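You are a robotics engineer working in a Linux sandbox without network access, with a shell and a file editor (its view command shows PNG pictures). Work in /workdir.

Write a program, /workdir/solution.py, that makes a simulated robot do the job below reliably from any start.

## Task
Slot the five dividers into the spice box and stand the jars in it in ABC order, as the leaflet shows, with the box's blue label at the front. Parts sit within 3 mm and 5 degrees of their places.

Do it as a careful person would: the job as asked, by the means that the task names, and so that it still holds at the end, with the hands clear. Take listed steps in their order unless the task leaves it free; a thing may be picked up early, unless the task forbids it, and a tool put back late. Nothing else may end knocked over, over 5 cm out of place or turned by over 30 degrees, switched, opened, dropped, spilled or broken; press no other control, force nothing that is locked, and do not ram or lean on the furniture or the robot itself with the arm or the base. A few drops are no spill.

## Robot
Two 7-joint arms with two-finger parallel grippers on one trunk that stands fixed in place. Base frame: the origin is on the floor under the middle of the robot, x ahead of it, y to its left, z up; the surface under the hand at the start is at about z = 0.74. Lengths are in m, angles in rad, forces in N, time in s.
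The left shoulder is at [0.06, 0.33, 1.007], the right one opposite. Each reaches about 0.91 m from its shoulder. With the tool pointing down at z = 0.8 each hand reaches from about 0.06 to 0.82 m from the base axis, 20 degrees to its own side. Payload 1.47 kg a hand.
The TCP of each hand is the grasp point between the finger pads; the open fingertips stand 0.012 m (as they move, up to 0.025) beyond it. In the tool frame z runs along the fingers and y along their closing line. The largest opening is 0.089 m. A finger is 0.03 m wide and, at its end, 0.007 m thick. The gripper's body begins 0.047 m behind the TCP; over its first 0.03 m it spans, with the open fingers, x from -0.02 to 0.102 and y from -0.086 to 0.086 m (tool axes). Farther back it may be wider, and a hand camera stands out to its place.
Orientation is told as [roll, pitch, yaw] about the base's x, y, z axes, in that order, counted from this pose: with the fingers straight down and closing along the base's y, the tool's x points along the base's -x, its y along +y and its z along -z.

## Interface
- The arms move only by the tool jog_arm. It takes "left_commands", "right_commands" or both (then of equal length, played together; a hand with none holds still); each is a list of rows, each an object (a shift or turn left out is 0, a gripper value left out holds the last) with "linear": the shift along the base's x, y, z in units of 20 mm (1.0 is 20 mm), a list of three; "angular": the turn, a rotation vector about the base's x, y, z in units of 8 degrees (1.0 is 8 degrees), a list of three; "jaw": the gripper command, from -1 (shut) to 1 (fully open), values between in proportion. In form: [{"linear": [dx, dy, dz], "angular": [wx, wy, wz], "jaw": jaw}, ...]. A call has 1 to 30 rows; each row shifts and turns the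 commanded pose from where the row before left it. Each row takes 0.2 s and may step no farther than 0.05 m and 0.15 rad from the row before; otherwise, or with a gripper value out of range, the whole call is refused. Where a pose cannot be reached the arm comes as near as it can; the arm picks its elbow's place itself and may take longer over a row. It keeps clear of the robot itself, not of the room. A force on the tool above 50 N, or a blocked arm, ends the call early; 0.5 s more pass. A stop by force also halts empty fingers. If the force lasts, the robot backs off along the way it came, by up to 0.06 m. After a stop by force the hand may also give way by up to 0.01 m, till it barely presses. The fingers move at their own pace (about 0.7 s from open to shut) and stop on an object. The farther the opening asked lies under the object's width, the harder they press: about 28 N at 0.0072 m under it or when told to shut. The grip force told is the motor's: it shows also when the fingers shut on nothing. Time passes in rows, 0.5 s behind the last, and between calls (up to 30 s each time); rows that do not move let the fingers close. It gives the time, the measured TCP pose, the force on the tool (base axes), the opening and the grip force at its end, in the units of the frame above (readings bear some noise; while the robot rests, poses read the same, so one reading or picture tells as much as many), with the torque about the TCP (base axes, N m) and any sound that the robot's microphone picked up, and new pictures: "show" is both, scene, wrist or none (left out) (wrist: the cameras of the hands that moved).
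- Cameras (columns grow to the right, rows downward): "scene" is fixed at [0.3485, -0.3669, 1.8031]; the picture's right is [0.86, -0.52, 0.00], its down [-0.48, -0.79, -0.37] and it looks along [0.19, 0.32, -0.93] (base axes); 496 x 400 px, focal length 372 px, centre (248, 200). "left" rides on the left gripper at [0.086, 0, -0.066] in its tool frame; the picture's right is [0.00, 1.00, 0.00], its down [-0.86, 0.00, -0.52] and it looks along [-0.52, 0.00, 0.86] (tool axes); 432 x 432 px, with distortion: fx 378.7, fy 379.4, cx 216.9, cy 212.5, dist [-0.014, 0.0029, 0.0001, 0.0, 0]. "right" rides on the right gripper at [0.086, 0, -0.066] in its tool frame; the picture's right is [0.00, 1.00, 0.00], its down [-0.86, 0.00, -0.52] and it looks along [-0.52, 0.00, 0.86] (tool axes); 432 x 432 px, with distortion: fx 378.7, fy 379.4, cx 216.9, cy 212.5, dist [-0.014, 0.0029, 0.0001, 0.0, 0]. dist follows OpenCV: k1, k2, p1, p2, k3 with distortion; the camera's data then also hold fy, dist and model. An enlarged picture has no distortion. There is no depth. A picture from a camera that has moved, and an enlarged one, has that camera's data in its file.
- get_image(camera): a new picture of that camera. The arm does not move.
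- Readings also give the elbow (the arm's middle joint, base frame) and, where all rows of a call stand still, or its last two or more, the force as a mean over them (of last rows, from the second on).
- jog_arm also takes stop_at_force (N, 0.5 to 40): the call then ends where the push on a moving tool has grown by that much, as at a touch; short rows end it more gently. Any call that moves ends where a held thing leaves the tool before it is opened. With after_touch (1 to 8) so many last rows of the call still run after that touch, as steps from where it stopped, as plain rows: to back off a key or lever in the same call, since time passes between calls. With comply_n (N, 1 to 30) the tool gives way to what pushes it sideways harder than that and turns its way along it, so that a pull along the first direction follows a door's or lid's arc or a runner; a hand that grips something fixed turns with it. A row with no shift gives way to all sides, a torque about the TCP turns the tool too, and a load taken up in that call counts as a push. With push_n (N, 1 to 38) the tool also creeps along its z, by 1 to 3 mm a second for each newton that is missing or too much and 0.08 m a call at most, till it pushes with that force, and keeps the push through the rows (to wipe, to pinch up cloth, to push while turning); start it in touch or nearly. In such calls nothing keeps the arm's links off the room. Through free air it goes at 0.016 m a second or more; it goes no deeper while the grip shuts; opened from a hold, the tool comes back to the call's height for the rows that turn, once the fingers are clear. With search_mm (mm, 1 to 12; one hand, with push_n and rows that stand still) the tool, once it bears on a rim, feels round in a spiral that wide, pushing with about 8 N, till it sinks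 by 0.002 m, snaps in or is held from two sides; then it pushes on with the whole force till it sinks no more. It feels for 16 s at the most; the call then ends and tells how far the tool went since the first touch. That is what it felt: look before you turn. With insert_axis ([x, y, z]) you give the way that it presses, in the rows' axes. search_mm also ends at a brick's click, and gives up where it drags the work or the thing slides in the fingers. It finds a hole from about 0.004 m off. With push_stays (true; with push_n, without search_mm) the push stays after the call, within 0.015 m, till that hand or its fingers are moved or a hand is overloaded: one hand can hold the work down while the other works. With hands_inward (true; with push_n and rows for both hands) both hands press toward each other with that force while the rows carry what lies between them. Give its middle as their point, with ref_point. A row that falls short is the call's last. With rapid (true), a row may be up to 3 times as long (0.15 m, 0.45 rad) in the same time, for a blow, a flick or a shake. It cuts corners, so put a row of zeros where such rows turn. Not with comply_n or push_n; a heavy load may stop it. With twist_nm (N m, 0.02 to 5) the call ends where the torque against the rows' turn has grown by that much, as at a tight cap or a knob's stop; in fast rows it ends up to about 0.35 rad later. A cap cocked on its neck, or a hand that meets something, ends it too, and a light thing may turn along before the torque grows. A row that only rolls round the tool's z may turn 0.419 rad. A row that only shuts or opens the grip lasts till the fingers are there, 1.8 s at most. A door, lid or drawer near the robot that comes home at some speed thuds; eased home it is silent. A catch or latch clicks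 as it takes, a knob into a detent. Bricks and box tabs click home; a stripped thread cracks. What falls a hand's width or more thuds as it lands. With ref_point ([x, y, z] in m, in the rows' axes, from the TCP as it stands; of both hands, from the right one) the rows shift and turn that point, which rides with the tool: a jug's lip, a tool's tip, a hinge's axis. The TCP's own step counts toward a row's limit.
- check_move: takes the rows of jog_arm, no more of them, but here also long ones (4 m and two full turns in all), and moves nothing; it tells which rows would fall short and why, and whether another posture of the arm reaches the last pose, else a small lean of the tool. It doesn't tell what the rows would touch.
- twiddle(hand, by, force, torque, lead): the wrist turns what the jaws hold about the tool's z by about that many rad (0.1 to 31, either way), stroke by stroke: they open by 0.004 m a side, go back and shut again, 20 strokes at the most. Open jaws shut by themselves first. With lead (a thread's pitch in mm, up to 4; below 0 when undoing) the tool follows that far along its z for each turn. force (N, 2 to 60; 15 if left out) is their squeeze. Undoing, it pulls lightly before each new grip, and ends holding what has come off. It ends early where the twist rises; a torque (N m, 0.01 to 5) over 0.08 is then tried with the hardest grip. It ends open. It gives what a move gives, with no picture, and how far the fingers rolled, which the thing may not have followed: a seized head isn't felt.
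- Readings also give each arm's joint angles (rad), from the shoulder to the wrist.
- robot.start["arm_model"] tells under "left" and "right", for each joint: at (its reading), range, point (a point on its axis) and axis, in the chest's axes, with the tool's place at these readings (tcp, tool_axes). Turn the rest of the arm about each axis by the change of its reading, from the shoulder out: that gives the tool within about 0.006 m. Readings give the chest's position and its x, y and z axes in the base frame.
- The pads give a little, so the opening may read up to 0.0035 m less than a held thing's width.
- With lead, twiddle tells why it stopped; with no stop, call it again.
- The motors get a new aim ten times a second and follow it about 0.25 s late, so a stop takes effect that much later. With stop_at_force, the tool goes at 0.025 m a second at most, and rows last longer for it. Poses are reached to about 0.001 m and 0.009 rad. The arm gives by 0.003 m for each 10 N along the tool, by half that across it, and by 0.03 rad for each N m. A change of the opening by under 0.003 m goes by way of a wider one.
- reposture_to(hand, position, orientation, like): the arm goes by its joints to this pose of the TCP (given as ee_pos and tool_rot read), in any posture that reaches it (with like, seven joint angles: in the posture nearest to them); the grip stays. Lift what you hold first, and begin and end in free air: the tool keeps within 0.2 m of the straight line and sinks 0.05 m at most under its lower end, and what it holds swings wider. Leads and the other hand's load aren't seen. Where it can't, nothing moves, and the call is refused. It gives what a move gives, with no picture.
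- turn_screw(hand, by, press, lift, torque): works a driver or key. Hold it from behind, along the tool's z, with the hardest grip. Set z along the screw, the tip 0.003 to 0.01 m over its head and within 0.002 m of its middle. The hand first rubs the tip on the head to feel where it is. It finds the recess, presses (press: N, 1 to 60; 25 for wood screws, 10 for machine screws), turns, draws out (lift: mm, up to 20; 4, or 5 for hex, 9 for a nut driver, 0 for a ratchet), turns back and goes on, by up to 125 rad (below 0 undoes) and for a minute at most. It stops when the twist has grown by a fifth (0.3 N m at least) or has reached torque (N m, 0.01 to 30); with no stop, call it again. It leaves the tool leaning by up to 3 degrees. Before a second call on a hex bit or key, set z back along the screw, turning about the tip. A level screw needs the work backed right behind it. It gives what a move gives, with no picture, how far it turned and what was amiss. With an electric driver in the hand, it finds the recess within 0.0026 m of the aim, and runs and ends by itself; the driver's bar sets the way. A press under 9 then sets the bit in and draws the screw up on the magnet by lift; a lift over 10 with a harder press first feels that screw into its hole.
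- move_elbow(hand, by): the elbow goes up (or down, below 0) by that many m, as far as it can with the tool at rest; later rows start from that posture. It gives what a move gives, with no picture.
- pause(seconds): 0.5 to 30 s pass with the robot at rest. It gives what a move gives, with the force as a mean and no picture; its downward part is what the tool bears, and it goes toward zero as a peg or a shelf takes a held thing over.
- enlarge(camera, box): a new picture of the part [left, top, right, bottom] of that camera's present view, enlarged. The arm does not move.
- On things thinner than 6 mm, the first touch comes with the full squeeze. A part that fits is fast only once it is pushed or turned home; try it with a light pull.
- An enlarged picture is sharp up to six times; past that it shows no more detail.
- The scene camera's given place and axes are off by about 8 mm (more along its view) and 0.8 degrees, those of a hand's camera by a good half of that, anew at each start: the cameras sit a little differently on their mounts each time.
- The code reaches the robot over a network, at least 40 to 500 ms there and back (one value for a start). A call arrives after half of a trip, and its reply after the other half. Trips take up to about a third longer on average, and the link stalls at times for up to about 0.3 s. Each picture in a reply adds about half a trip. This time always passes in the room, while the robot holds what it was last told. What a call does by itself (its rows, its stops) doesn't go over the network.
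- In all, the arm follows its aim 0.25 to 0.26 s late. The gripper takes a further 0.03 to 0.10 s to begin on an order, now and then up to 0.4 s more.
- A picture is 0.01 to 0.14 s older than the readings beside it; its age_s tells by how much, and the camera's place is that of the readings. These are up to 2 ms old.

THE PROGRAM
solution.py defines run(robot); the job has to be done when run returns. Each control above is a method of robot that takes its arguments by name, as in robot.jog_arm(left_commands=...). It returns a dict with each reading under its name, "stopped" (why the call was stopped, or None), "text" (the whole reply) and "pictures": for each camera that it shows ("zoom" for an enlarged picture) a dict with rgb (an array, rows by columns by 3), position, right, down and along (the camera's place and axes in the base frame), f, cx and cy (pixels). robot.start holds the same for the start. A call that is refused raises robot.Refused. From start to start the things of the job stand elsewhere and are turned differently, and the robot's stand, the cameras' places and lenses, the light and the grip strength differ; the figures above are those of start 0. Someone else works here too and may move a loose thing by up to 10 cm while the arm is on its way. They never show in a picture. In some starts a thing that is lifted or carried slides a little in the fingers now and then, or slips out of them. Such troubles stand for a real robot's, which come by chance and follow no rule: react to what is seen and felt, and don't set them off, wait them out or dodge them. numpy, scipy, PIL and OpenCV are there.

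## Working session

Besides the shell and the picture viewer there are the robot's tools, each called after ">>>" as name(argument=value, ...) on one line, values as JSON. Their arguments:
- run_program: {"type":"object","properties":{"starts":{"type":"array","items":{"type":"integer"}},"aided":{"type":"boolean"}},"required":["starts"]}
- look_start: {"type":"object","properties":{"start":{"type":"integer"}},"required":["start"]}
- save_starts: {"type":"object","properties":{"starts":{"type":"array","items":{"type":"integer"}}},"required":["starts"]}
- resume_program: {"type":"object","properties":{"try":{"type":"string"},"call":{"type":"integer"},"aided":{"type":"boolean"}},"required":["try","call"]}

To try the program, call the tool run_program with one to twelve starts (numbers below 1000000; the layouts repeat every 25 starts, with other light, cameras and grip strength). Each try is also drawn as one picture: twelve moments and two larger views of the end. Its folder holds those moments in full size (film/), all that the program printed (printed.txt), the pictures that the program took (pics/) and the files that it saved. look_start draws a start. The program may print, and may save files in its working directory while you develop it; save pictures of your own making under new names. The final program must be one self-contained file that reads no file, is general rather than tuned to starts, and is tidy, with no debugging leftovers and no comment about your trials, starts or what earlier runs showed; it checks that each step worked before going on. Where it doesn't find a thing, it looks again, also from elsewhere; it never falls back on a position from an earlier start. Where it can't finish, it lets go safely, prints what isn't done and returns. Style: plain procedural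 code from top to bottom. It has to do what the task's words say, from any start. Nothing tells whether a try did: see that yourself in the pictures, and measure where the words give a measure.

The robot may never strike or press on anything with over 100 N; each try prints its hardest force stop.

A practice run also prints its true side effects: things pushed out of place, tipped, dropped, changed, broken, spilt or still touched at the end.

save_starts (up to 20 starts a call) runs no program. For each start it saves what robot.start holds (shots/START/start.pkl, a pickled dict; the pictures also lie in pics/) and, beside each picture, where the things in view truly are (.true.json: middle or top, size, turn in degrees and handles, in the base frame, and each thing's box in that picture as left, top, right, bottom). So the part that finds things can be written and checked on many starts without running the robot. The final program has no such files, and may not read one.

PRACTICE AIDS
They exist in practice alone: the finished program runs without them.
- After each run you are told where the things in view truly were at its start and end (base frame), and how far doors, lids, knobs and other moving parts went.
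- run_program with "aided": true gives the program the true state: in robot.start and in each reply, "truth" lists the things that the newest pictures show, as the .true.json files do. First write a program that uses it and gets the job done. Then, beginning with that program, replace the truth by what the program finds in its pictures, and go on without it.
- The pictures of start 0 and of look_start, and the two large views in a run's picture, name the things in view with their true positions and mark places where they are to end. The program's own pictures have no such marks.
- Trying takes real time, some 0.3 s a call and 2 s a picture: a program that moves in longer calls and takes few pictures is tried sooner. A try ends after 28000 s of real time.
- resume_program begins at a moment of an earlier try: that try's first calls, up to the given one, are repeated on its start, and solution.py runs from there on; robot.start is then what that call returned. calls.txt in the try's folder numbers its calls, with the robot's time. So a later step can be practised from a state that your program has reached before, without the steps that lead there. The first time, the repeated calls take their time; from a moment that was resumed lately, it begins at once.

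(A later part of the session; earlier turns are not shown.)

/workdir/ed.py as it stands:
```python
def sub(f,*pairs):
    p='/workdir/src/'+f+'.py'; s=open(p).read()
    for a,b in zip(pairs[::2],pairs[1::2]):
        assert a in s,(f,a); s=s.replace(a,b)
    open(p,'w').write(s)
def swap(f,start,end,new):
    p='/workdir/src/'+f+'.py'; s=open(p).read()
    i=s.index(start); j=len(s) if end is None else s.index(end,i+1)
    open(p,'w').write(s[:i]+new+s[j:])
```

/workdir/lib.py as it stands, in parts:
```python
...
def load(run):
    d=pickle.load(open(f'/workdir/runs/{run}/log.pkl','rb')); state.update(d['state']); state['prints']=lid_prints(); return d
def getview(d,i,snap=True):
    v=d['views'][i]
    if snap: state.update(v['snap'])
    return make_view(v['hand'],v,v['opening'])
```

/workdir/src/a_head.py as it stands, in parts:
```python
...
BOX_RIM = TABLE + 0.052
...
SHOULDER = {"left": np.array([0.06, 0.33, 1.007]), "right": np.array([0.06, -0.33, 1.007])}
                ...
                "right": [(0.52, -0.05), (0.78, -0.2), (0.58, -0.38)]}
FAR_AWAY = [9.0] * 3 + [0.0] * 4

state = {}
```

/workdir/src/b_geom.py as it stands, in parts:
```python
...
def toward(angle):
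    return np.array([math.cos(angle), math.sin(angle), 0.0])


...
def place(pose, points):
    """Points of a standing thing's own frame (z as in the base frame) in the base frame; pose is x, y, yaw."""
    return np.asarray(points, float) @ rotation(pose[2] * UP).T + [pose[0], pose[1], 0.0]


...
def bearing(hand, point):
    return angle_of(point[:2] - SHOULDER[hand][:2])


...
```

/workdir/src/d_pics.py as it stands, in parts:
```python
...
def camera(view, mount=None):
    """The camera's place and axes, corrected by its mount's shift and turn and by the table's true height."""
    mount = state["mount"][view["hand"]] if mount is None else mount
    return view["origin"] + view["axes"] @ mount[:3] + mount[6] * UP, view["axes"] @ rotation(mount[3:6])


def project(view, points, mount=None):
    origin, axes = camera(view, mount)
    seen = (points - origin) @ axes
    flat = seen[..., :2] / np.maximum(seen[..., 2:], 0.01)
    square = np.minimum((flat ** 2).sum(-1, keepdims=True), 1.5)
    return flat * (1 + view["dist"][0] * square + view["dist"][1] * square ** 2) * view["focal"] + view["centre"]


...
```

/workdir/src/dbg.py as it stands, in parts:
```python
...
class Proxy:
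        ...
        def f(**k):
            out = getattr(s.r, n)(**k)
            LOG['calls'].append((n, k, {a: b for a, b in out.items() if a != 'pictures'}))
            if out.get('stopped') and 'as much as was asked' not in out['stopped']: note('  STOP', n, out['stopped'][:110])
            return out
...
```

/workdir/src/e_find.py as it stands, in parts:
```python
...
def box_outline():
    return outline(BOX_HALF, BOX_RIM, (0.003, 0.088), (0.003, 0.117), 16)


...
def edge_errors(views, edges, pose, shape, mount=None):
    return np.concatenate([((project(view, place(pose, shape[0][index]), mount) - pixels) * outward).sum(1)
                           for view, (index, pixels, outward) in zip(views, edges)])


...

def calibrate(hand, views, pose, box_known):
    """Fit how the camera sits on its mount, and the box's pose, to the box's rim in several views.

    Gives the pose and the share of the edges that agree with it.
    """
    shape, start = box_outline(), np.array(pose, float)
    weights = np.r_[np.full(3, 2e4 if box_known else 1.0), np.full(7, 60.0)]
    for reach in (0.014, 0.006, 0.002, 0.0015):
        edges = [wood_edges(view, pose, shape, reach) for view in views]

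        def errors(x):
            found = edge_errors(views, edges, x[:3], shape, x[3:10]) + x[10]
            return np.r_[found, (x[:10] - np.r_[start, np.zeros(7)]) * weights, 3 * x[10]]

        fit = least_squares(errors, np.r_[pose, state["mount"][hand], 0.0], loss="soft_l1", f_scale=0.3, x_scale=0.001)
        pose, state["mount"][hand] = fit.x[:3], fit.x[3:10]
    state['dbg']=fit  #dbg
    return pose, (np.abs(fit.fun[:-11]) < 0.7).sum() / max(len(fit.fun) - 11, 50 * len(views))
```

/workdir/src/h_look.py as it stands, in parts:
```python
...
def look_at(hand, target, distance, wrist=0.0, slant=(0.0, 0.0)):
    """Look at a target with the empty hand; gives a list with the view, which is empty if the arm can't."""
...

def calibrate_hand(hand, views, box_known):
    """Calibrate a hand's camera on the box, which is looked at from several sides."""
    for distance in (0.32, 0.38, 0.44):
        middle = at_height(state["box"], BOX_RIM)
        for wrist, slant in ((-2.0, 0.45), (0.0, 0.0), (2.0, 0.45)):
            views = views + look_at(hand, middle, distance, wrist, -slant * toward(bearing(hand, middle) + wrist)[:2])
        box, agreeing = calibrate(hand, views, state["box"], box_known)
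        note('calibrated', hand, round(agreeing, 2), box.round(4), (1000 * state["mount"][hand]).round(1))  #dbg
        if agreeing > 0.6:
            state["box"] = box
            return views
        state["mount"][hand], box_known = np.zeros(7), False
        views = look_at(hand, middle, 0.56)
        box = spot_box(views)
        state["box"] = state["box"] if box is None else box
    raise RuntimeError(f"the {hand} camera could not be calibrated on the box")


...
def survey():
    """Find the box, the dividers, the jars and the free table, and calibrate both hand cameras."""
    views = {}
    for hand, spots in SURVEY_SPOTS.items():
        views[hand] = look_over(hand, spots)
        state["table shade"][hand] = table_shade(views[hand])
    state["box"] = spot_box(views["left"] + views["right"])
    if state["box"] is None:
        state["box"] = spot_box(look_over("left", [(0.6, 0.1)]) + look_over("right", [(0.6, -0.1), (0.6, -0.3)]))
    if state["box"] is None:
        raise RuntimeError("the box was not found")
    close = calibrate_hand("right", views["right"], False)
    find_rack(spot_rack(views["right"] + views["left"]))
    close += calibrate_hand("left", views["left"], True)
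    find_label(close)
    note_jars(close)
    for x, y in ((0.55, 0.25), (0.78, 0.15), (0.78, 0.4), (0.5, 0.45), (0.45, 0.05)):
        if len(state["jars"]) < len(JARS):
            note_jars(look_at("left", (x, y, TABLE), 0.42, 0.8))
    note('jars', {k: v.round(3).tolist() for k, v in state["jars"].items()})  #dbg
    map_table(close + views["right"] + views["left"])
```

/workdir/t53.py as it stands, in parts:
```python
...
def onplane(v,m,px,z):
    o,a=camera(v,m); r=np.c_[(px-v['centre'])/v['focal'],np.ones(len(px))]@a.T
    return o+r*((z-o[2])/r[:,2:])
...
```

```bash
cd /workdir && cat src/j_box.py src/k_div.py src/f_lids.py; cat summ.py; cat t54.py t55.py; cat lib.py
```

```text
# ---------------------------------------------------------------- bringing the box to the front

def box_is_handy(box, limit):
    """Whether the left hand reaches all cells, and the right hand all grooves, with the box at this pose."""
    corners = place(box, [(x * 1.5 * PITCH, y * PITCH, 0.92) for x in (-1, 1) for y in (-1, 1)])
    return all(reaches(hand, point, tool_axes(bearing(hand, point)), limit) for hand in SHOULDER for point in corners)


def box_way(start, goal, turning):
    """Poses for sliding the box, which turns within that part of the way (from, to)."""
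    turn, poses = wrap(goal[2] - start[2]), []
    marks = [(0.0, 0.0), (turning[0], 0.0), (turning[1], 1.0), (1.0, 1.0)]
    ends = [np.r_[start[:2] + slid * (goal[:2] - start[:2]), start[2] + turned * turn] for slid, turned in marks]
    for a, b in zip(ends, ends[1:]):
        steps = math.ceil(max(np.linalg.norm(b[:2] - a[:2]) / 0.012, abs(b[2] - a[2]) / 0.07))
        poses += [a + (b - a) * (k + 1) / steps for k in range(steps)]
    return [np.array(start)] + poses


def swept(way):
    return [prism(pose, BOX_HALF, 1.0) for pose in way]


def jars_in_way(way):
    middles = np.array([at_height(pose, 0) for pose in state["jars"].values()])
    distance = gaps(middles, swept(way)) - JAR_RADIUS
    return [name for name, gap in zip(state["jars"], distance) if gap.min() < min(0.012, gap[0] - 0.002)]


def way_is_open(way):
    """Whether the box keeps on the table and off the leaflet and the dividers' rack."""
    rim = np.concatenate([place(pose, box_outline()[0][::5] * [1.06, 1.06, 0]) for pose in way[2:]])
    stubs = [(x, y, 0) for x in np.linspace(-0.088, 0.088, 9) for y in (-0.092, 0.092)]
    stubs += [(x * (0.118 if abs(k) == 1 else 0.09), k * RACK_PITCH, 0) for x in (-1, 1) for k in range(-2, 3)]
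    distance = gaps(place(state["rack"], stubs), swept(way)).min(0)
    clear_of_rack = distance.min() > min(0.012, distance[0] - 0.002) and distance[-1] > 0.025
    return clear_of_rack and on_map(state["surface"], rim).all()


def plan_wall_grasp(way):
    """The hand and the grasp on a wall that can follow the box along this way, or None."""
    prisms = [jar_prism(pose) for name, pose in state["jars"].items() if name not in jars_in_way(way)] + [FAR_AWAY]
    best = (FULL_STRETCH, None)
    for hand in SHOULDER:
        for side, flip in itertools.product(np.arange(4) * math.pi / 2, (-1, 1)):
            wall = toward(side) * np.r_[BOX_HALF - BOX_WALL / 2, 0]
            grasp = at_height(wall, BOX_RIM + 0.003), tool_axes(side + flip * math.pi / 2)
            tools = [on_thing(pose, grasp) for pose in way] + [on_thing(way[k], grasp, 0.1) for k in (0, -1)]
            strain = max(np.linalg.norm(wrist_span(hand, *tool)) for tool in tools)
            if strain < best[0] and all(reaches(hand, *tool, FULL_STRETCH) for tool in tools):
                if all(room(tool, DIVIDER_OPENING, prisms) > 0.005 for tool in tools[:len(way):3] + tools[-3:]):
                    best = (strain, (hand, grasp))
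    return best[1]


def plan_slide():
    """The way for the box to a handy place that has the fewest jars in it, with the hand and the grasp."""
    start, options = state["box"], []
    for x, y in itertools.product(np.arange(0.41, 0.6, 0.015), np.arange(-0.14, 0.14, 0.015)):
        goal = np.array([x, y, BOX_FRONT_YAW])
        if box_is_handy(goal, EASY_STRETCH):
            for turning in ((0, 1), (0, 0), (0.5, 0.5), (0.5, 1), (1, 1)):
                way = box_way(start, goal, turning)
                cost = len(jars_in_way(way)) + 3 * np.linalg.norm(goal[:2] - start[:2]) + 0.002 * len(way)
                options.append((cost, way))
    for _, way in sorted(options, key=lambda option: option[0]):
        hold = plan_wall_grasp(way) if way_is_open(way) else None
        if hold is not None:
            return way, *hold
    raise RuntimeError("there is no room to bring the box to the front")


def slide_box(way, hand, grasp):
    """Take the box by a wall and slide it along the way."""
    use(hand)
    tool = on_thing(way[0], grasp)
    over_wall = not travel(hand, shifted(tool, 0.07 * UP), opening=DIVIDER_OPENING)
    rim = at_height(state["box"], 0.0), rotation(state["box"][2] * UP)
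    seen = over_wall and seen_shift(look(hand), rim_model(), rim, tool[1][:, 1], 0.002) is not None
    if seen and not move(hand, [tool], 0.05, stop_at_force=5.0):
        set_opening(hand, 0.0)
        if holds(hand, BOX_WALL):
            if not move(hand, [on_thing(pose, grasp, 0.0015) for pose in way] + [on_thing(way[-1], grasp)], rest=1):
                state["box"] = way[-1]
    withdraw(hand, DIVIDER_OPENING)
    measure_box(hand)


def bring_box_to_front():
    """Slide the box to where the hands reach into it, with its label toward the robot."""
    for _ in range(14):
        if box_is_handy(state["box"], EASY_STRETCH + 0.008) and abs(wrap(state["box"][2] - BOX_FRONT_YAW)) < 0.07:
            return
        way, hand, grasp = plan_slide()
        in_way = jars_in_way(way)
        note('slide', way[0].round(3), way[-1].round(3), len(way), hand, grasp[0].round(3), in_way)  #dbg
        if in_way:
            set_aside(in_way[0], swept(way))
        else:
            slide_box(way, hand, grasp)
    raise RuntimeError("the box could not be brought to the front")


# ---------------------------------------------------------------- handling dividers

def standing(pose, top):
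    """The pose (middle, axes) of a divider that stands at this x, y and yaw with its top at this height."""
    return at_height(pose, top - DIVIDER_HEIGHT / 2), rotation(pose[2] * UP)


def plan_handover(giver, grip, taker, new_grip):
    """A pose in the air at which one hand holds a divider across its height and the other gets at its top."""
    for swing in (0.0, 0.35, -0.35, 0.7, -0.7):
        side = toward(SIDE[taker] * math.pi / 2 + swing)
        face, top = unit(UP - side), unit(UP + side)
        pose = MEETING_POINT, np.stack([np.cross(face, top), face, top], 1)
        tools = (giver, on_part(pose, grip)), (taker, on_part(pose, new_grip))
        if all(reaches(hand, *tool) and abs(wrist_angle(hand, *tool)) < 2.2 for hand, tool in tools):
            return pose
    return None


def ways_into(model, groove, prisms):
    """For each hand and grip that gets a divider into its grooves: the effort, its pose there and the handover."""
    ways, grips = {}, model["grips"]
    for cost, hand, number, seat in ways_to_grip(model, standing(groove, BOX_RIM), prisms):
        if grips[number]["along"] == 0:
            ways[hand, number] = cost + 0.1 * (hand == "left"), seat, None
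    for (taker, new_number), (cost, seat, _) in sorted(ways.items(), key=lambda way: -way[1][0]):
        for number, grip in enumerate(grips):
            if grip["width"] == DIVIDER_HEIGHT and 0.05 < abs(grip["along"]) < model["half"][0]:
                meeting = plan_handover(other(taker), grip, taker, grips[new_number])
                if meeting is not None:
                    ways[other(taker), number] = cost + 5 * abs(grip["along"]), seat, (meeting, grips[new_number])
    return ways


def measure_divider(key):
    """Look at a divider in the rack from above and note its pose; gives whether it stands there."""
    guess = state["racked"][key]
    facing = wrap(2 * (guess[2] - bearing("right", guess))) / 2
    for wrist in (facing, 0.0):
        views = look_at("right", at_height(guess, RACKED_TOP), 0.27, wrist)
        pose = fit_outline(views, guess, divider_outline(RACK_ORDER[key])) if views else None
        if pose is not None:
            note('divider', key, pose.round(4), (1000 * (pose - guess)).round(1))  #dbg
            state["racked"][key] = pose
            return True
    return False


def hand_over(giver, grip, meeting, new_grip):
    """Pass the held divider to the other hand; gives whether that holds it."""
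    taker, held, tool = other(giver), on_part(meeting, grip), on_part(meeting, new_grip)
    there = not (travel(giver, held, TURNING_HEIGHT, 0.15) or settle(giver, held, 0.001, 3))
    if there and holds(giver, grip["width"]) and not travel(taker, backed(tool, 0.07), opening=DIVIDER_OPENING):
        look(taker)  #dbg
        if not (move(taker, [tool], 0.05, stop_at_force=5.0) or settle(taker, tool, 0.001, 3)):
            set_opening(taker, 0.0)
            note('handed', reading(taker, 'gripper_width'), reading(taker, 'wrist_force'), reading(giver, 'gripper_width'), reading(giver, 'wrist_force'))  #dbg
            look(taker)  #dbg
            if holds(taker, DIVIDER_THICK):
                set_opening(giver, grip["opening"])
                move(giver, [backed(held, 0.08)], 0.08)
                park(giver)
                return True
        set_opening(taker, DIVIDER_OPENING)
        move(taker, [backed(tool, 0.08)], 0.08)
    note('NO HANDOVER')  #dbg
    park(taker)
    return False


def wiggle(hand, yaw, along, across, push):
    """Bear down lightly with the held divider while it goes to and fro along itself and a little across."""
    phase = np.linspace(0, 2 * math.pi, 31)
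    path = np.c_[along * np.arcsin(np.sin(phase)) / (math.pi / 2), across, np.zeros(31)]
    rows = [row(step) for step in np.diff(place((0, 0, yaw), path), axis=0)]
    stopped = jog(hand, rows, push_n=push, insert_axis=[0.0, 0.0, -1.0])
    state["aim"][hand] = tool_pose(hand)
    return stopped


def lower_divider(hand, grip, seat):
    """Bring the held divider over the box, feel for its grooves and work it down; gives whether it went in."""
    tool, yaw = on_part(seat, grip), angle_of(seat[1][:, 0])
    above = shifted(tool, (DIVIDER_HEIGHT + 0.01) * UP)
    if travel(hand, shifted(tool, DIVIDER_LIFT * UP), tool[0][2] + DIVIDER_LIFT, 0.15):
        return False
    look(hand)  #dbg
    if move(hand, [above], 0.06, rest=1) or settle(hand, above, 0.001, 3):
        return False
    move(hand, [shifted(tool, (DIVIDER_HEIGHT - 0.006) * UP)], 0.015, stop_at_force=0.6)
    aside, weave = np.r_[0, np.ones(29), 0], np.sin(np.linspace(0, 6 * math.pi, 31))
    sweeps, height = [0.0, 0.001, -0.001, 0.0, 0.002, -0.002], DIVIDER_HEIGHT
    for _ in range(12):
        before, height = height, tool_pose(hand)[0][2] - tool[0][2]
        note('lowered', (1000 * (tool_pose(hand)[0] - tool[0]) @ seat[1]).round(1), np.degrees(turn_between(tool[1], tool_pose(hand)[1])).round(2), reading(hand, 'wrist_force'), reading(hand, 'ft_torque'))  #dbg
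        if height < (0.003 if before - height > 0.0005 else 0.012) or not holds(hand, DIVIDER_THICK):
            break
        if height < DIVIDER_HEIGHT - 0.005:
            wiggle(hand, yaw, 0.001, 0.001 * weave, 3.0 if before - height > 0.0005 else 7.0)
        elif sweeps:
            wiggle(hand, yaw, 0.003 if len(sweeps) > 3 else 0.0045, sweeps.pop(0) * aside, 1.0)
    return height < 0.012 and holds(hand, DIVIDER_THICK)


def press_divider(hand, kind, groove):
    """Press a divider home near both its ends with the shut fingers; gives whether its top lies at its height."""
    heights = []
    heading = groove[2] + math.pi * (abs(wrap(groove[2] - heading_and_lean(tool_pose(hand)[1])[0])) > math.pi / 2)
    for end in (1, -1):
        top = place(groove, (end * (DIVIDER_LENGTH[kind] / 2 - 0.027), 0.0, BOX_RIM + fingertip(0.0)))
        travel(hand, (top + 0.018 * UP, tool_axes(heading)), 0.845, opening=0.0)
        move(hand, [(top - 0.005 * UP, tool_axes(heading))], 0.02, stop_at_force=8.0)
        heights.append(tool_pose(hand)[0][2] - top[2])
    note('pressed', (1000 * np.array(heights)).round(1))  #dbg
    return max(np.abs(heights)) < 0.0025


def move_divider(model, key, pose, groove):
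    """Take a divider from this pose toward its grooves; gives the hand that put it in, or None if it's elsewhere."""
    prisms = obstacles(key)
    onward = ways_into(model, groove, prisms)
    plan = plan_pick(model, pose, prisms, onward) or plan_pick(model, pose, thinner(prisms, 0.004), onward)
    if plan is None:
        make_room(key, pose[0], [prism(np.r_[pose[0][:2], angle_of(pose[1][:, 0])], (model["half"][0], 0), 1.0, 0.06)])
        state["let go at"] = pose[0]
        return None
    hand, number, pose, rest = plan
    _, seat, handover = onward.get((hand, number), (0.0, None, None))
    note('move divider', hand, number, model["grips"][number]["along"], model["grips"][number]["up"], 'rest' * (rest is not None), 'handover' * (handover is not None))  #dbg
    if handover:
        use(other(hand))
    grip = take_part(hand, model, pose, model["grips"][number], DIVIDER_LIFT)
    if grip is None:
        return None
    if handover and hand_over(hand, grip, *handover):
        hand, grip, handover = other(hand), handover[1], None
    if not (rest or handover) and lower_divider(hand, grip, seat):
        withdraw(hand, grip["opening"])
        return hand
    note('NOT IN', reading(hand, 'gripper_width'), tool_pose(hand)[0])  #dbg
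    rests = resting_poses(hand, model, grip, grip["up"], pose[0], prisms)
    put_part_down(hand, grip, ([rest] if rest else list(itertools.islice(rests, 2))) + [pose])
    return None


def fit_divider(kind, spot):
    """Take a divider of this kind from the rack and slot it into its grooves; if it ends elsewhere, fetch it there."""
    model = divider_model(kind)
    key = min((k for k in state["racked"] if RACK_ORDER[k] == kind),
              key=lambda k: np.linalg.norm(state["racked"][k][:2] - SHOULDER["right"][:2]))
    state["let go at"] = state["racked"][key]
    for attempt in range(8):
        measure_box("right")
        if attempt == 0 and measure_divider(key):
            pose = standing(state["racked"][key], RACKED_TOP)
        else:
            pose = find_part(model, key, state["let go at"])
        if pose[1][2, 2] < -0.7:
            pose = pose[0], pose[1] * [1, -1, -1]
        groove = combine(state["box"], spot)
        hand = move_divider(model, key, pose, groove)
        if hand and (press_divider(hand, kind, groove) or press_divider(hand, kind, groove)):
            del state["racked"][key]
            state["fitted"].append((kind, spot))
            return
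    raise RuntimeError(f"a {kind} divider could not be fitted")


# ---------------------------------------------------------------- finding the jars

def word_picture(word):
    """A word in bold capitals, 69 pixels high."""
    letters = []
    for letter in word.upper():
        drawn = cv2.putText(np.zeros((120, 120), np.uint8), letter, (20, 90), cv2.FONT_HERSHEY_SIMPLEX, 2.6, 255, 14)
        left, top, width, height = cv2.boundingRect(drawn)
        before, ink, after = LETTERS[letter]
        glyph = cv2.resize(drawn[top:top + height, left:left + width], (ink, 69))
        letters.append(np.pad(glyph, ((20, 20), (before, after))))
    return np.hstack(letters).astype(np.float32)


def lid_prints():
    """Each jar's name as printed on its lid, at every turn in steps of 6 degrees, for correlating."""
    prints = []
    for name, (_, ink) in JARS.items():
        word = word_picture(name)
        size = np.array(word.shape[::-1])
        word = cv2.GaussianBlur(word if ink > 0 else cv2.erode(word, np.ones((5, 5))), (0, 0), size[0] / 60)
        for yaw in np.radians(np.arange(0, 360, 6)):
            spots = local((0, 0, yaw), lid_spots(0))[:, :2] * [1, -1] * size[0] / PRINT_WIDTH + size / 2
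            marks = ink * sample(word, spots[None])[0]
            prints.append(marks)
    return fine_detail(np.array(prints)).reshape(len(JARS), 60, -1)


def lid_spots(z):
    grid = grid_points((0.02, 0.02), 0.0008, z)
    return grid[np.hypot(grid[..., 0], grid[..., 1]) < 0.0195]


def fine_detail(marks):
    """Brightness over a lid (last axis) without the slow changes that the light makes, scaled to length one."""
    x, y, _ = 50 * lid_spots(0).T
    slow = np.linalg.qr(np.c_[np.ones_like(x), x, y, x * y, x * x, y * y])[0]
    return unit(marks - marks @ slow @ slow.T)


def round_places(view, z):
    """Where the picture shows a lid-sized circle at this height."""
    origin, axes = camera(view)
    distance = max((z - origin[2]) / min(axes[2, 2], -0.5), 0.05)
    grid = grid_points((0.8 * distance,) * 2, 0.001, z) + at_height(origin + 1.25 * distance * axes[:, 2], 0)
    rgb, seen = colours_at(view, grid)
    slope = edge_slopes(rgb)
    slope *= cv2.erode(seen.astype(np.uint8), np.ones((5, 5))) / (np.abs(slope) + 0.0006)
    x, y, _ = grid_points((0.025, 0.025), 0.001, 0).transpose(2, 0, 1)
    ring = np.exp(-((np.hypot(x, y) - LID_RADIUS) / 0.001) ** 2 + 2j * np.arctan2(y, x))
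    ring /= np.abs(ring).sum()
    score = cv2.filter2D(slope.real, -1, ring.real) + cv2.filter2D(slope.imag, -1, ring.imag)
    return grid[(score > 0.42) & (score == cv2.dilate(score, np.ones((13, 13))))]


def centre_lid(view, centre):
    """Move a lid's middle till its circle lies on the edge that stands against the background."""
    normals = np.array([toward(angle) for angle in np.radians(np.arange(0, 360, 6))])
    for reach in (0.003, 0.0015):
        steps = np.linspace(-reach, reach, 25)
        rgb, seen = colours_at(view, centre + (LID_RADIUS + steps)[:, None] * normals[:, None])
        change = np.linalg.norm(gaussian_filter1d(rgb, 0.0004 / (steps[1] - steps[0]), 1, 1, mode="nearest"), axis=2)
        weight = np.maximum(change - 0.7 * change.max(1, keepdims=True), 1e-9)
        edge = (weight * steps).sum(1) / weight.sum(1)
        good = seen.all(1) & (normals @ (camera(view)[0] - centre) < JAR_RADIUS)
        shift = least_squares(lambda s: np.r_[normals[good, :2] @ s - edge[good], 0.1 * s], [0.0, 0.0],
                              loss="cauchy", f_scale=0.0003, x_scale=0.001).x
        centre = centre + at_height(shift, 0)
    return centre


def read_lid(view, centre):
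    """How well a lid fits each jar by its print and its colour, and the yaw that each reading gives."""
    shifts = grid_points((0.001, 0.001), 0.0005, 0).reshape(-1, 1, 3)
    blur = 0.0005 * view["focal"][0] / np.linalg.norm(centre - view["origin"])
    softened = cv2.GaussianBlur(view["rgb"], (0, 0), math.sqrt(max(blur ** 2 - 0.5, 0.01)))
    rgb, seen = colours_at(dict(view, rgb=softened), lid_spots(0) + centre + shifts)
    if seen.mean() < 0.97:
        return np.full(len(JARS), -1.0), np.zeros(len(JARS))
    match = (state["prints"] @ fine_detail(rgb.mean(2)).T).max(2)
    jars, turn = np.arange(len(JARS)), match.argmax(1)
    before, peak, after = (match[jars, (turn + k) % 60] for k in (-1, 0, 1))
    yaws = np.radians(6 * (turn + 0.5 * (after - before) / (2 * peak - before - after + 1e-9)))
    colour = np.median(shade(rgb), (0, 1)) - state["table shade"][view["hand"]]
    wanted = np.array([lid_shade for lid_shade, _ in JARS.values()])
    glare = np.clip((wanted[:, :2] @ colour[:2]) / (wanted[:, :2] ** 2).sum(1), 0.4, 1.3)
    misfit = np.c_[colour[:2] - glare[:, None] * wanted[:, :2], 0.2 * (colour[2] - wanted[:, 2])]
    state['dbg']=(peak,colour,peak-match[jars,(turn+30)%60])  #dbg
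    return peak - np.clip(0.7 * np.linalg.norm(misfit, axis=1) - 0.05, 0, 0.35), yaws


def lids_in(view, z):
    """The lids that a picture shows at this height, as (pose, fit) by name; where one is expected, less will do."""
    found = {}
    for centre in round_places(view, z):
        centre = centre_lid(view, centre)
        fits, yaws = read_lid(view, centre)
        best = fits.argmax()
        name = list(JARS)[best]
        expected = name in state["jars"] and np.linalg.norm(state["jars"][name][:2] - centre[:2]) < 0.008
        if fits[best] > max(EXPECTED_LID_FIT if expected else LID_FIT, found.get(name, (0, 0))[1]):
            found[name] = (np.r_[centre[:2], wrap(yaws[best])], fits[best])
    return found


import sys,glob,re
for f in sorted(glob.glob(f'/workdir/runs/{sys.argv[1]}*/notes.txt')):
    L=open(f).read().splitlines(); c=lambda w:sum(w in l for l in L)
    print(f.split('/')[-2],{w:c(w) for w in ('DROP right','DROP left','left the tool','LOST','NOT IN','handed','NO HAND','right jar','make room','located','missed','REFUSED') if c(w)},'|',L[-2][:110],'|',L[-1][-15:])
    for l in L:
        if 'STOP' in l and 'left the tool' not in l or 'NO HAND' in l or 'Not done' in l: print('    ',l[:170])
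from lib import *
import re
np.set_printoptions(suppress=True,linewidth=200,precision=2)
rows=[]; over=[]
for f in sorted(glob.glob('runs/03[56]_*')):
    if f.endswith('520'): continue
    d=load(f[5:]); L=open(f+'/notes.txt').read().splitlines(); last={}
    for k,l in enumerate(L):
        m=re.search(r' v(\d+)\] stood (\w+) True \[\s*(\S+)\s+(\S+)\s*\] (\S+)',l)
        if not m: continue
        w=d['views'][int(m[1])-1]; spot=w['snap']['jars'][m[2]]; state['box']=w['snap']['box']
        if not in_box(spot) or w['hand']!='left': continue
        e=rotation(spot[2]*UP)@[float(m[3]),float(m[4]),0]; ax=w['tool'][1]
        s=re.search(r'set \[\s*(\S+)\s+(\S+)\s+(\S+?)\s*\]',L[k-1]); s=np.array([float(x) for x in s.groups()])
        rows.append(np.r_[e[:2],(e@ax)[:2],s[:2],(s@ax)[:2],(e-s)[:2],((e-s)@ax)[:2],s[2]]); last[m[2]]=spot[:2]+e[:2]/1000
    state['box']=d['state']['box']
    over.append([1000*(d['state']['jars'][n][:2]-last[n]) for n in JARS])
R=np.array(rows); print(len(R)); 
for n,c in zip(['e base','e tool','set base','set tool','e-s base','e-s tool'],range(0,12,2)): print(n,R[:,c:c+2].mean(0),R[:,c:c+2].std(0))
print('z',R[:,12].mean(),R[:,12].std(),'corr e,s',np.corrcoef(R[:,0],R[:,4])[0,1],np.corrcoef(R[:,1],R[:,5])[0,1])
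print(np.percentile(np.linalg.norm(R[:,:2],axis=1),[25,50,75,90,99]))
O=np.array(over); print('overview - close, by cell',O.mean(0).T,'std',O.std(0).mean(0),'per run mean std',O.mean(1).std(0),'within',(O-O.mean(1,keepdims=True)).std((0,1)))
from lib import *
import re
np.set_printoptions(suppress=True,linewidth=200,precision=2)
rows=[]
ax=lambda o:Rotation.from_euler("xyz",o['left_tool_rot']).as_matrix()@np.diag([-1.,1,-1])
for f in sorted(glob.glob('runs/03[56]_*')):
    if f.endswith('520'): continue
    d=load(f[5:]); L=open(f+'/notes.txt').read().splitlines(); C=d['calls']
    for k,l in enumerate(L):
        m=re.search(r' v(\d+)\] stood (\w+) True \[\s*(\S+)\s+(\S+)\s*\] (\S+)',l)
        if not m: continue
        w=d['views'][int(m[1])-1]; spot=w['snap']['jars'][m[2]]; state['box']=w['snap']['box']
        if not in_box(spot) or w['hand']!='left': continue
        e=rotation(spot[2]*UP)@[float(m[3]),float(m[4]),0]
        s=re.search(r' c(\d+) .*set \[\s*(\S+)\s+(\S+)\s+(\S+?)\s*\]',L[k-1]); c=int(s[1])-1; s=np.array([float(x) for x in s.groups()[1:]])
        g=max(j for j in range(c) if C[j][1].get('left_commands')==[{'jaw':-1.0}])
        A,G=ax(C[c][2]),ax(C[g][2]); t=rotation((angle_of(A[:,0])-angle_of(G[:,0]))*UP)@G[:,2]
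        o=C[c+1][2]; rel=1000*(np.array(o['left_ee_pos'])-C[c][2]['left_ee_pos'])
        rows.append(np.r_[e[:2],s[:2],1000*(A[:2,2]-t[:2]),rel[:2],1000*A[:2,2]])
R=np.array(rows); y=R[:,:2].ravel()
for cols in ((2,),(2,4),(2,4,6),(2,4,6,8)):
    X=np.c_[tuple(R[:,c:c+2].ravel() for c in cols)]; b=np.linalg.lstsq(X,y,rcond=None)[0]; print(b*[1,1000,1,1000][:len(b)],(y-X@b).std().round(3))
print(R.std(0))
import glob,sys,os
_src=''.join(open(f).read() for f in sorted(glob.glob('/workdir/'+os.environ.get('SRC','src')+'/[a-z]_*.py')))
exec(compile(_src,'src','exec'))
import pickle
def logs(pattern):
    return {int(f.split('_start')[1].split('/')[0]):pickle.load(open(f,'rb')) for f in sorted(glob.glob(f'/workdir/runs/{pattern}/log.pkl'))}
note=lambda *a:print(*a)
def load(run):
    d=pickle.load(open(f'/workdir/runs/{run}/log.pkl','rb')); state.update(d['state']); state['prints']=lid_prints(); return d
def getview(d,i,snap=True):
    v=d['views'][i]
    if snap: state.update(v['snap'])
    return make_view(v['hand'],v,v['opening'])
```

```bash
cd /workdir && cat > e1.py <<'EOF'
from ed import *
sub('e_find','def calibrate(hand, views, pose, box_known):','def calibrate(hand, views, pose):',
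'''    shape, start = box_outline(), np.array(pose, float)
    weights = np.r_[np.full(3, 2e4 if box_known else 1.0), np.full(7, 60.0)]
''','''    shape = box_outline()
''',
'''            found = edge_errors(views, edges, x[:3], shape, x[3:10]) + x[10]
            return np.r_[found, (x[:10] - np.r_[start, np.zeros(7)]) * weights, 3 * x[10]]
''','''            return np.r_[edge_errors(views, edges, x[:3], shape, x[3:10]) + x[10], 60 * x[3:10], 3 * x[10]]
''',
'''(np.abs(fit.fun[:-11]) < 0.7).sum() / max(len(fit.fun) - 11, 50 * len(views))''','''(np.abs(fit.fun[:-8]) < 1.0).sum() / max(len(fit.fun) - 8, 50 * len(views))''')
sub('h_look','def calibrate_hand(hand, views, box_known):','def calibrate_hand(hand, views):',
'''        for wrist, slant in ((-2.0, 0.45), (0.0, 0.0), (2.0, 0.45)):
            views = views + look_at(hand, middle, distance, wrist, -slant * toward(bearing(hand, middle) + wrist)[:2])
        box, agreeing = calibrate(hand, views, state["box"], box_known)
''','''        out = bearing(hand, middle)
        for wrist, slant, aside in CALIBRATION_VIEWS:
            target = middle + aside * toward(out + math.pi / 2)
            views = views + look_at(hand, target, distance, wrist, -slant * toward(out + wrist)[:2])
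        box, agreeing = calibrate(hand, views, state["box"])
''',
'''        state["mount"][hand], box_known = np.zeros(7), False
''','''        state["mount"][hand] = np.zeros(7)
''',
'calibrate_hand("right", views["right"], False)','calibrate_hand("right", views["right"])',
'calibrate_hand("left", views["left"], True)','calibrate_hand("left", views["left"])')
sub('a_head','''FAR_AWAY = ''','''FAR_AWAY = ''')
sub('a_head','''FAR_AWAY = [9.0] * 3 + [0.0] * 4
''','''FAR_AWAY = [9.0] * 3 + [0.0] * 4

# The wrist's turn, the slant of the line of sight and how far it passes beside the box's middle.
CALIBRATION_VIEWS = [(-2.0, 0.45, 0.0), (-1.3, 0.0, 0.0), (0.0, 0.0, -0.08), (0.0, 0.0, 0.08), (1.3, 0.0, 0.0),
                     (2.0, 0.45, 0.0)]
''')
EOF
PYTHONPATH=/workdir python e1.py && cat > t56.py <<'EOF'
from t53 import *
def one(f):
    d=load(f[5:]); x=REF[f[5:]]; out=[]
    for h in SHOULDER:
        ref=np.r_[x[6:12] if h=='left' else x[12:18],x[18]]
        V={w['rich']:getview(d,i,False) for i,w in enumerate(d['views']) if 'rich' in w and w['hand']==h}
        S=[getview(d,i,False) for i in ((0,1,2) if h=='left' else (3,4,5))]
        vs=S+[V[0,k] for k in (0,1,3,4,8,9) if (0,k) in V]
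        state['mount'][h]=np.zeros(7)
        pose,ag=calibrate(h,vs,x[:3]+[0.004,-0.005,0.02]); m=state['mount'][h]; r=state['dbg'].fun[:-8]
        v=V[1,2]; P=place(x[3:6],[(a*0.087,b*0.058,BOX_RIM) for a in (-1,1) for b in (-1,1)]); px=project(v,P,ref)
        e1=np.linalg.norm(onplane(v,m,px,BOX_RIM)-onplane(v,ref,px,BOX_RIM),axis=1).max()
        v=V[1,7]; o,a=camera(v,ref); p=o+a@[0,0.0,0.14]; px=project(v,p[None],ref)
        e2=np.linalg.norm(onplane(v,m,px,p[2])-onplane(v,ref,px,p[2]))
        out.append(f"{f[5:]} {h} n={len(vs)} edges={len(r)} agree={ag:.2f} e1={1000*e1:.2f} e2={1000*e2:.2f} box={1000*(pose-x[:3])} z={1000*m[6]:.2f}")
    return out
if __name__=='__main__':
    for r in Pool(2).map(one,sorted(glob.glob('runs/037_*')),1): print('\n'.join(r))
EOF
python t56.py
```

```text
037_start423 left n=9 edges=660 agree=1.00 e1=0.34 e2=0.26 box=[ 0.05  0.31 -0.41] z=1.05
037_start423 right n=9 edges=833 agree=1.00 e1=0.21 e2=0.48 box=[-0.16 -0.14 -0.12] z=0.97
037_start504 left n=9 edges=670 agree=1.00 e1=0.27 e2=0.64 box=[0.2  0.25 0.15] z=0.70
037_start504 right n=9 edges=826 agree=1.00 e1=0.47 e2=0.43 box=[-0.27 -0.24 -0.57] z=0.50
037_start509 left n=9 edges=644 agree=1.00 e1=0.54 e2=0.31 box=[ 0.38  0.19 -1.95] z=0.97
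037_start509 right n=9 edges=881 agree=1.00 e1=0.16 e2=0.19 box=[-0.2  -0.1  -0.16] z=0.87
037_start512 left n=9 edges=692 agree=1.00 e1=0.58 e2=0.61 box=[-0.37 -0.35  1.52] z=0.79
037_start512 right n=9 edges=804 agree=1.00 e1=0.39 e2=0.65 box=[0.16 0.18 1.46] z=0.09
037_start517 left n=9 edges=723 agree=1.00 e1=0.40 e2=0.13 box=[ 0.31 -0.01 -1.5 ] z=1.71
037_start517 right n=9 edges=791 agree=1.00 e1=0.49 e2=0.15 box=[-0.35  0.   -2.86] z=0.85
037_start520 left n=9 edges=713 agree=1.00 e1=0.18 e2=0.25 box=[-0.14  0.31  0.41] z=0.35
037_start520 right n=9 edges=788 agree=1.00 e1=0.20 e2=0.44 box=[ 0.09 -0.24 -0.59] z=1.01
```

```bash
cd /workdir && sed -i 's/(np.abs(fit.fun\[:-8\]) < 1.0)/(np.abs(fit.fun[:-8]) < 0.8)/' src/e_find.py && grep -B9 -A1 " set \[" runs/036_start515/notes.txt | sed -n 30,130p
```

```text
[554 c230 v55]   settle left [ 1.3 -0.2 -0.7] [-0.21  0.01 -0.05]
[555 c231 v55]   settle left [-0.4  0.1 -0.8] [-0.21  0.01 -0.05]
[559 c233 v56]   settle left [-0.7  0.4  0.6] [ 0.14  0.22 -0.05]
[560 c234 v56]   settle left [ 0.   0.2 -0.3] [-0.25 -0.15 -0.05]
[562 c235 v56] set [ 0.2 -0.4  0.4] [0.3, -0.7, 0.4] 0.0424
[565 c238 v57] stood dill True [ 0.1 -0.4] -0.5
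[565 c238 v57] aside fennel ('left', array([ 0.68 ,  0.44 , -0.862]))
[571 c240 v58] take fennel left [ 0.827  0.372 -0.862] 11.0 15.0 {'fennel': 0.82} [ 0.2 -0.2 -3.4]
[575 c241 v58]   settle left [ 1.1 -1.1  0.1] [ 0.27  0.06 -0.11]
[576 c242 v58]   settle left [-0.4  0.6  0.1] [-0.12 -0.24  0.35]
[582 c245 v58]   settle left [0.3 0.4 0.2] [-0.05 -0.01  0.18]
[587 c247 v59]   settle left [-0.4  0.6  0.4] [0.   0.   0.19]
[588 c248 v59]   settle left [-0.4  0.6 -0. ] [-0.05 -0.01  0.18]
[590 c249 v59] set [0.7 0.3 0.2] [-0.5, 0.4, 0.2] 0.0425
[593 c252 v60] stood fennel True [0.2 0.7] 0.2
[595 c254 v61] take fennel left [ 0.681  0.44  -0.859] 11.0 0.0 {'fennel': 0.88} [-0.4 -0.3  4.3]
[598 c255 v61]   settle left [ 1.3 -0.1 -0.1] [-0.3   0.06  0.1 ]
[606 c258 v61]   settle left [1.4 0.5 1.5] [-0.11  0.26 -0.32]
[607 c259 v61]   settle left [-1.   0.4 -0.9] [ 0.15 -0.09  0.2 ]
[611 c261 v62]   settle left [-0.3 -0.  -0.8] [ 0.15 -0.09  0.2 ]
[612 c262 v62]   settle left [-0.2 -0.  -0.3] [ 0.15 -0.09  0.2 ]
[614 c263 v62] set [ 0.4 -0.1 -0.1] [-0.9, 0.2, 0.3] 0.0424
[618 c266 v63] stood fennel True [0.9 0.6] -0.6
[621 c268 v64] take ginger left [0.461 0.225 0.151] -36.0 0.0 {'ginger': 0.85} [-0.2 -0.5 -7.6]
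[624 c269 v64]   settle left [-0.4  0.1  0.5] [-0.49  0.01 -0.08]
[632 c272 v64]   settle left [-0.1  0.5  0.9] [ 0.2   0.37 -0.34]
[636 c274 v65]   settle left [0.5 0.6 0.2] [ 0.2   0.37 -0.34]
[637 c275 v65]   settle left [-0.4  0.2 -0.4] [-0.2   0.12  0.17]
[638 c276 v65]   settle left [-0.4  0.2 -0.1] [ 0.04 -0.36  0.17]
[641 c278 v65] set [-0.3  0.5  0.3] [0.3, 1.1, -0.5] 0.0424
[644 c281 v66] stood ginger True [-0.  -0.8] 0.7
[649 c283 v67] take mace left [ 0.6    0.505 -1.333] -31.0 0.0 {'mace': 0.79} [ 0.2 -0.1 -3.1]
[652 c284 v67]   settle left [-0.1 -0.3  0. ] [ 0.24 -0.15  0.03]
[661 c287 v67]   settle left [0.5 0.7 1.2] [ 0.04 -0.2   0.28]
[662 c288 v67]   settle left [-0.4 -0.2 -0.7] [ 0.16 -0.16 -0.35]
[667 c290 v68]   settle left [-0.8 -0.8 -1.4] [ 0.08 -0.24 -0.35]
[668 c291 v68]   settle left [0.4 0.3 0.3] [0.16 0.57 0.16]
[669 c292 v68]   settle left [-0.  -0.2 -0.1] [ 0.04 -0.2   0.28]
[671 c293 v68] set [ 0.6 -0.6 -0.2] [0.3, -0.1, 0.3] 0.0429
[674 c296 v69] stood mace True [ 1.6 -0.1] 0.0
[678 c298 v70] take nutmeg left [ 0.453  0.362 -2.413] -93.0 0.0 {'nutmeg': 0.94} [ 0.5 -0.  -3.3]
[681 c299 v70]   settle left [ 1.  -0.7  0.2] [-0.18 -0.22 -0.35]
[690 c302 v70]   settle left [ 0.7 -0.9  0.3] [-0.12 -0.2  -0.09]
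[694 c304 v71]   settle left [ 0.5 -0.6  0.1] [-0.12 -0.2  -0.09]
[695 c305 v71]   settle left [-0.1  0.2 -0.1] [-0.12 -0.2   0.03]
[697 c306 v71] set [-0.3 -1.   0.1] [0.4, -0.6, 0.1] 0.0427
[700 c309 v72] stood nutmeg True [ 1.  -1.2] -0.1
[704 c311 v73] take pepper left [ 0.721  0.231 -1.779] -12.0 0.0 {'pepper': 0.93} [ 0.2 -0.7 -0.9]
[708 c312 v73]   settle left [ 0.6 -1.2  0.1] [-0.28  0.06  0.33]
[709 c313 v73]   settle left [ 0.2 -0.5  0.3] [ 0.06  0.28 -0.19]
[716 c316 v73]   settle left [-0.4  0.2 -0. ] [ 0.17  0.12 -0.35]
[720 c318 v74]   settle left [-0.6  0.7 -0.3] [ 0.17  0.12 -0.35]
[721 c319 v74]   settle left [ 0.1 -0.1 -0.2] [-0.23 -0.17  0.16]
[723 c320 v74] set [ 0.2  0.3 -0.1] [-0.3, -0.1, -0.3] 0.043
[726 c323 v75] stood pepper True [ 0.  -0.2] -0.2
[731 c325 v76] take salt left [ 0.631  0.308 -2.398] -92.0 0.0 {'salt': 0.89} [0.1 0.1 1.3]
[734 c326 v76]   settle left [ 0.2 -1.   0.3] [ 0.11 -0.18 -0.08]
[742 c329 v76]   settle left [-0.1  0.3  1.2] [ 0.28 -0.28  0.04]
[746 c331 v77]   settle left [ 0.1 -0.8  0.8] [ 0.28 -0.28  0.04]
[747 c332 v77]   settle left [ 0.1  0.6 -0.5] [0.04 0.12 0.04]
[748 c333 v77]   settle left [-0.9 -0.2  0. ] [0.04 0.12 0.04]
[751 c335 v77] set [-0.8 -0.6  0.1] [-0.6, 0.5, 0.9] 0.0428
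[754 c338 v78] stood salt True [ 0.5 -2. ] -0.1
[756 c340 v79] take salt left [ 0.467  0.038 -1.569] -45.0 0.0 {'salt': 0.88, 'ginger': 0.88} [ 0.1 -0.1  0.3]
[759 c341 v79]   settle left [-0.2 -1.   1. ] [-0.12 -0.45 -0.22]
[760 c342 v79]   settle left [ 0.2  0.1 -0.6] [-0.08  0.32 -0.16]
[765 c345 v79]   settle left [ 0.4 -0.2 -0.7] [-0.29  0.44  0.12]
[769 c347 v80]   settle left [ 0.8  0.1 -0.9] [-0.33  0.4   0.12]
[770 c348 v80]   settle left [-0.6  0.6  0.3] [ 0.   -0.    0.06]
[771 c349 v80]   settle left [ 0.1 -0.4  0.1] [-0.   -0.    0.12]
[773 c350 v80] set [ 0.   0.1 -0.1] [0.0, 0.3, 0.6] 0.0428
[776 c353 v81] stood salt True [ 0.1 -0.8] -0.2
[780 c355 v82] take thyme left [ 0.533  0.253 -1.271] -28.0 0.0 {'thyme': 0.91} [-0.1  0.2  7.7]
[783 c356 v82]   settle left [ 0.1 -0.6  0.2] [ 0.36  0.07 -0.32]
[790 c359 v82]   settle left [ 0.1 -0.7  0.2] [ 0.45  0.05 -0.17]
[794 c361 v83]   settle left [-0.4 -0.5 -0.3] [ 0.45  0.05 -0.17]
[795 c362 v83]   settle left [-0.1 -0.4 -0.5] [-0.28  0.12 -0.24]
[796 c363 v83]   settle left [ 0.4 -0.2  0.4] [ 0.08 -0.4   0.28]
[799 c365 v83] set [ 0.3 -0.8  0.1] [-0.5, 0.2, 0.0] 0.0426
[803 c368 v84] stood thyme True [1.7 0.3] -0.0
[808 c370 v85] take turmeric left [ 0.739  0.382 -1.252] -27.0 0.0 {'turmeric': 0.88} [ 0.  -0.1 -0.9]
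[810 c371 v85]   settle left [-0.6 -0.1 -0.4] [-0.18 -0.1  -0.16]
[820 c374 v85]   settle left [-0.8 -0.8  0.8] [-0.04 -0.12  0.06]
[824 c376 v86]   settle left [-0.8 -1.4  0.8] [-0.04 -0.12  0.06]
[825 c377 v86]   settle left [ 0.3  0.9 -0.2] [-0.04 -0.12  0.06]
[826 c378 v86]   settle left [-0.5  0.1  0.1] [-0.04 -0.12  0.06]
[828 c379 v86] set [ 0.4 -0.3  0.1] [-0.1, -0.5, 0.9] 0.043
[831 c382 v87] stood turmeric True [0.8 0. ] -0.1
```

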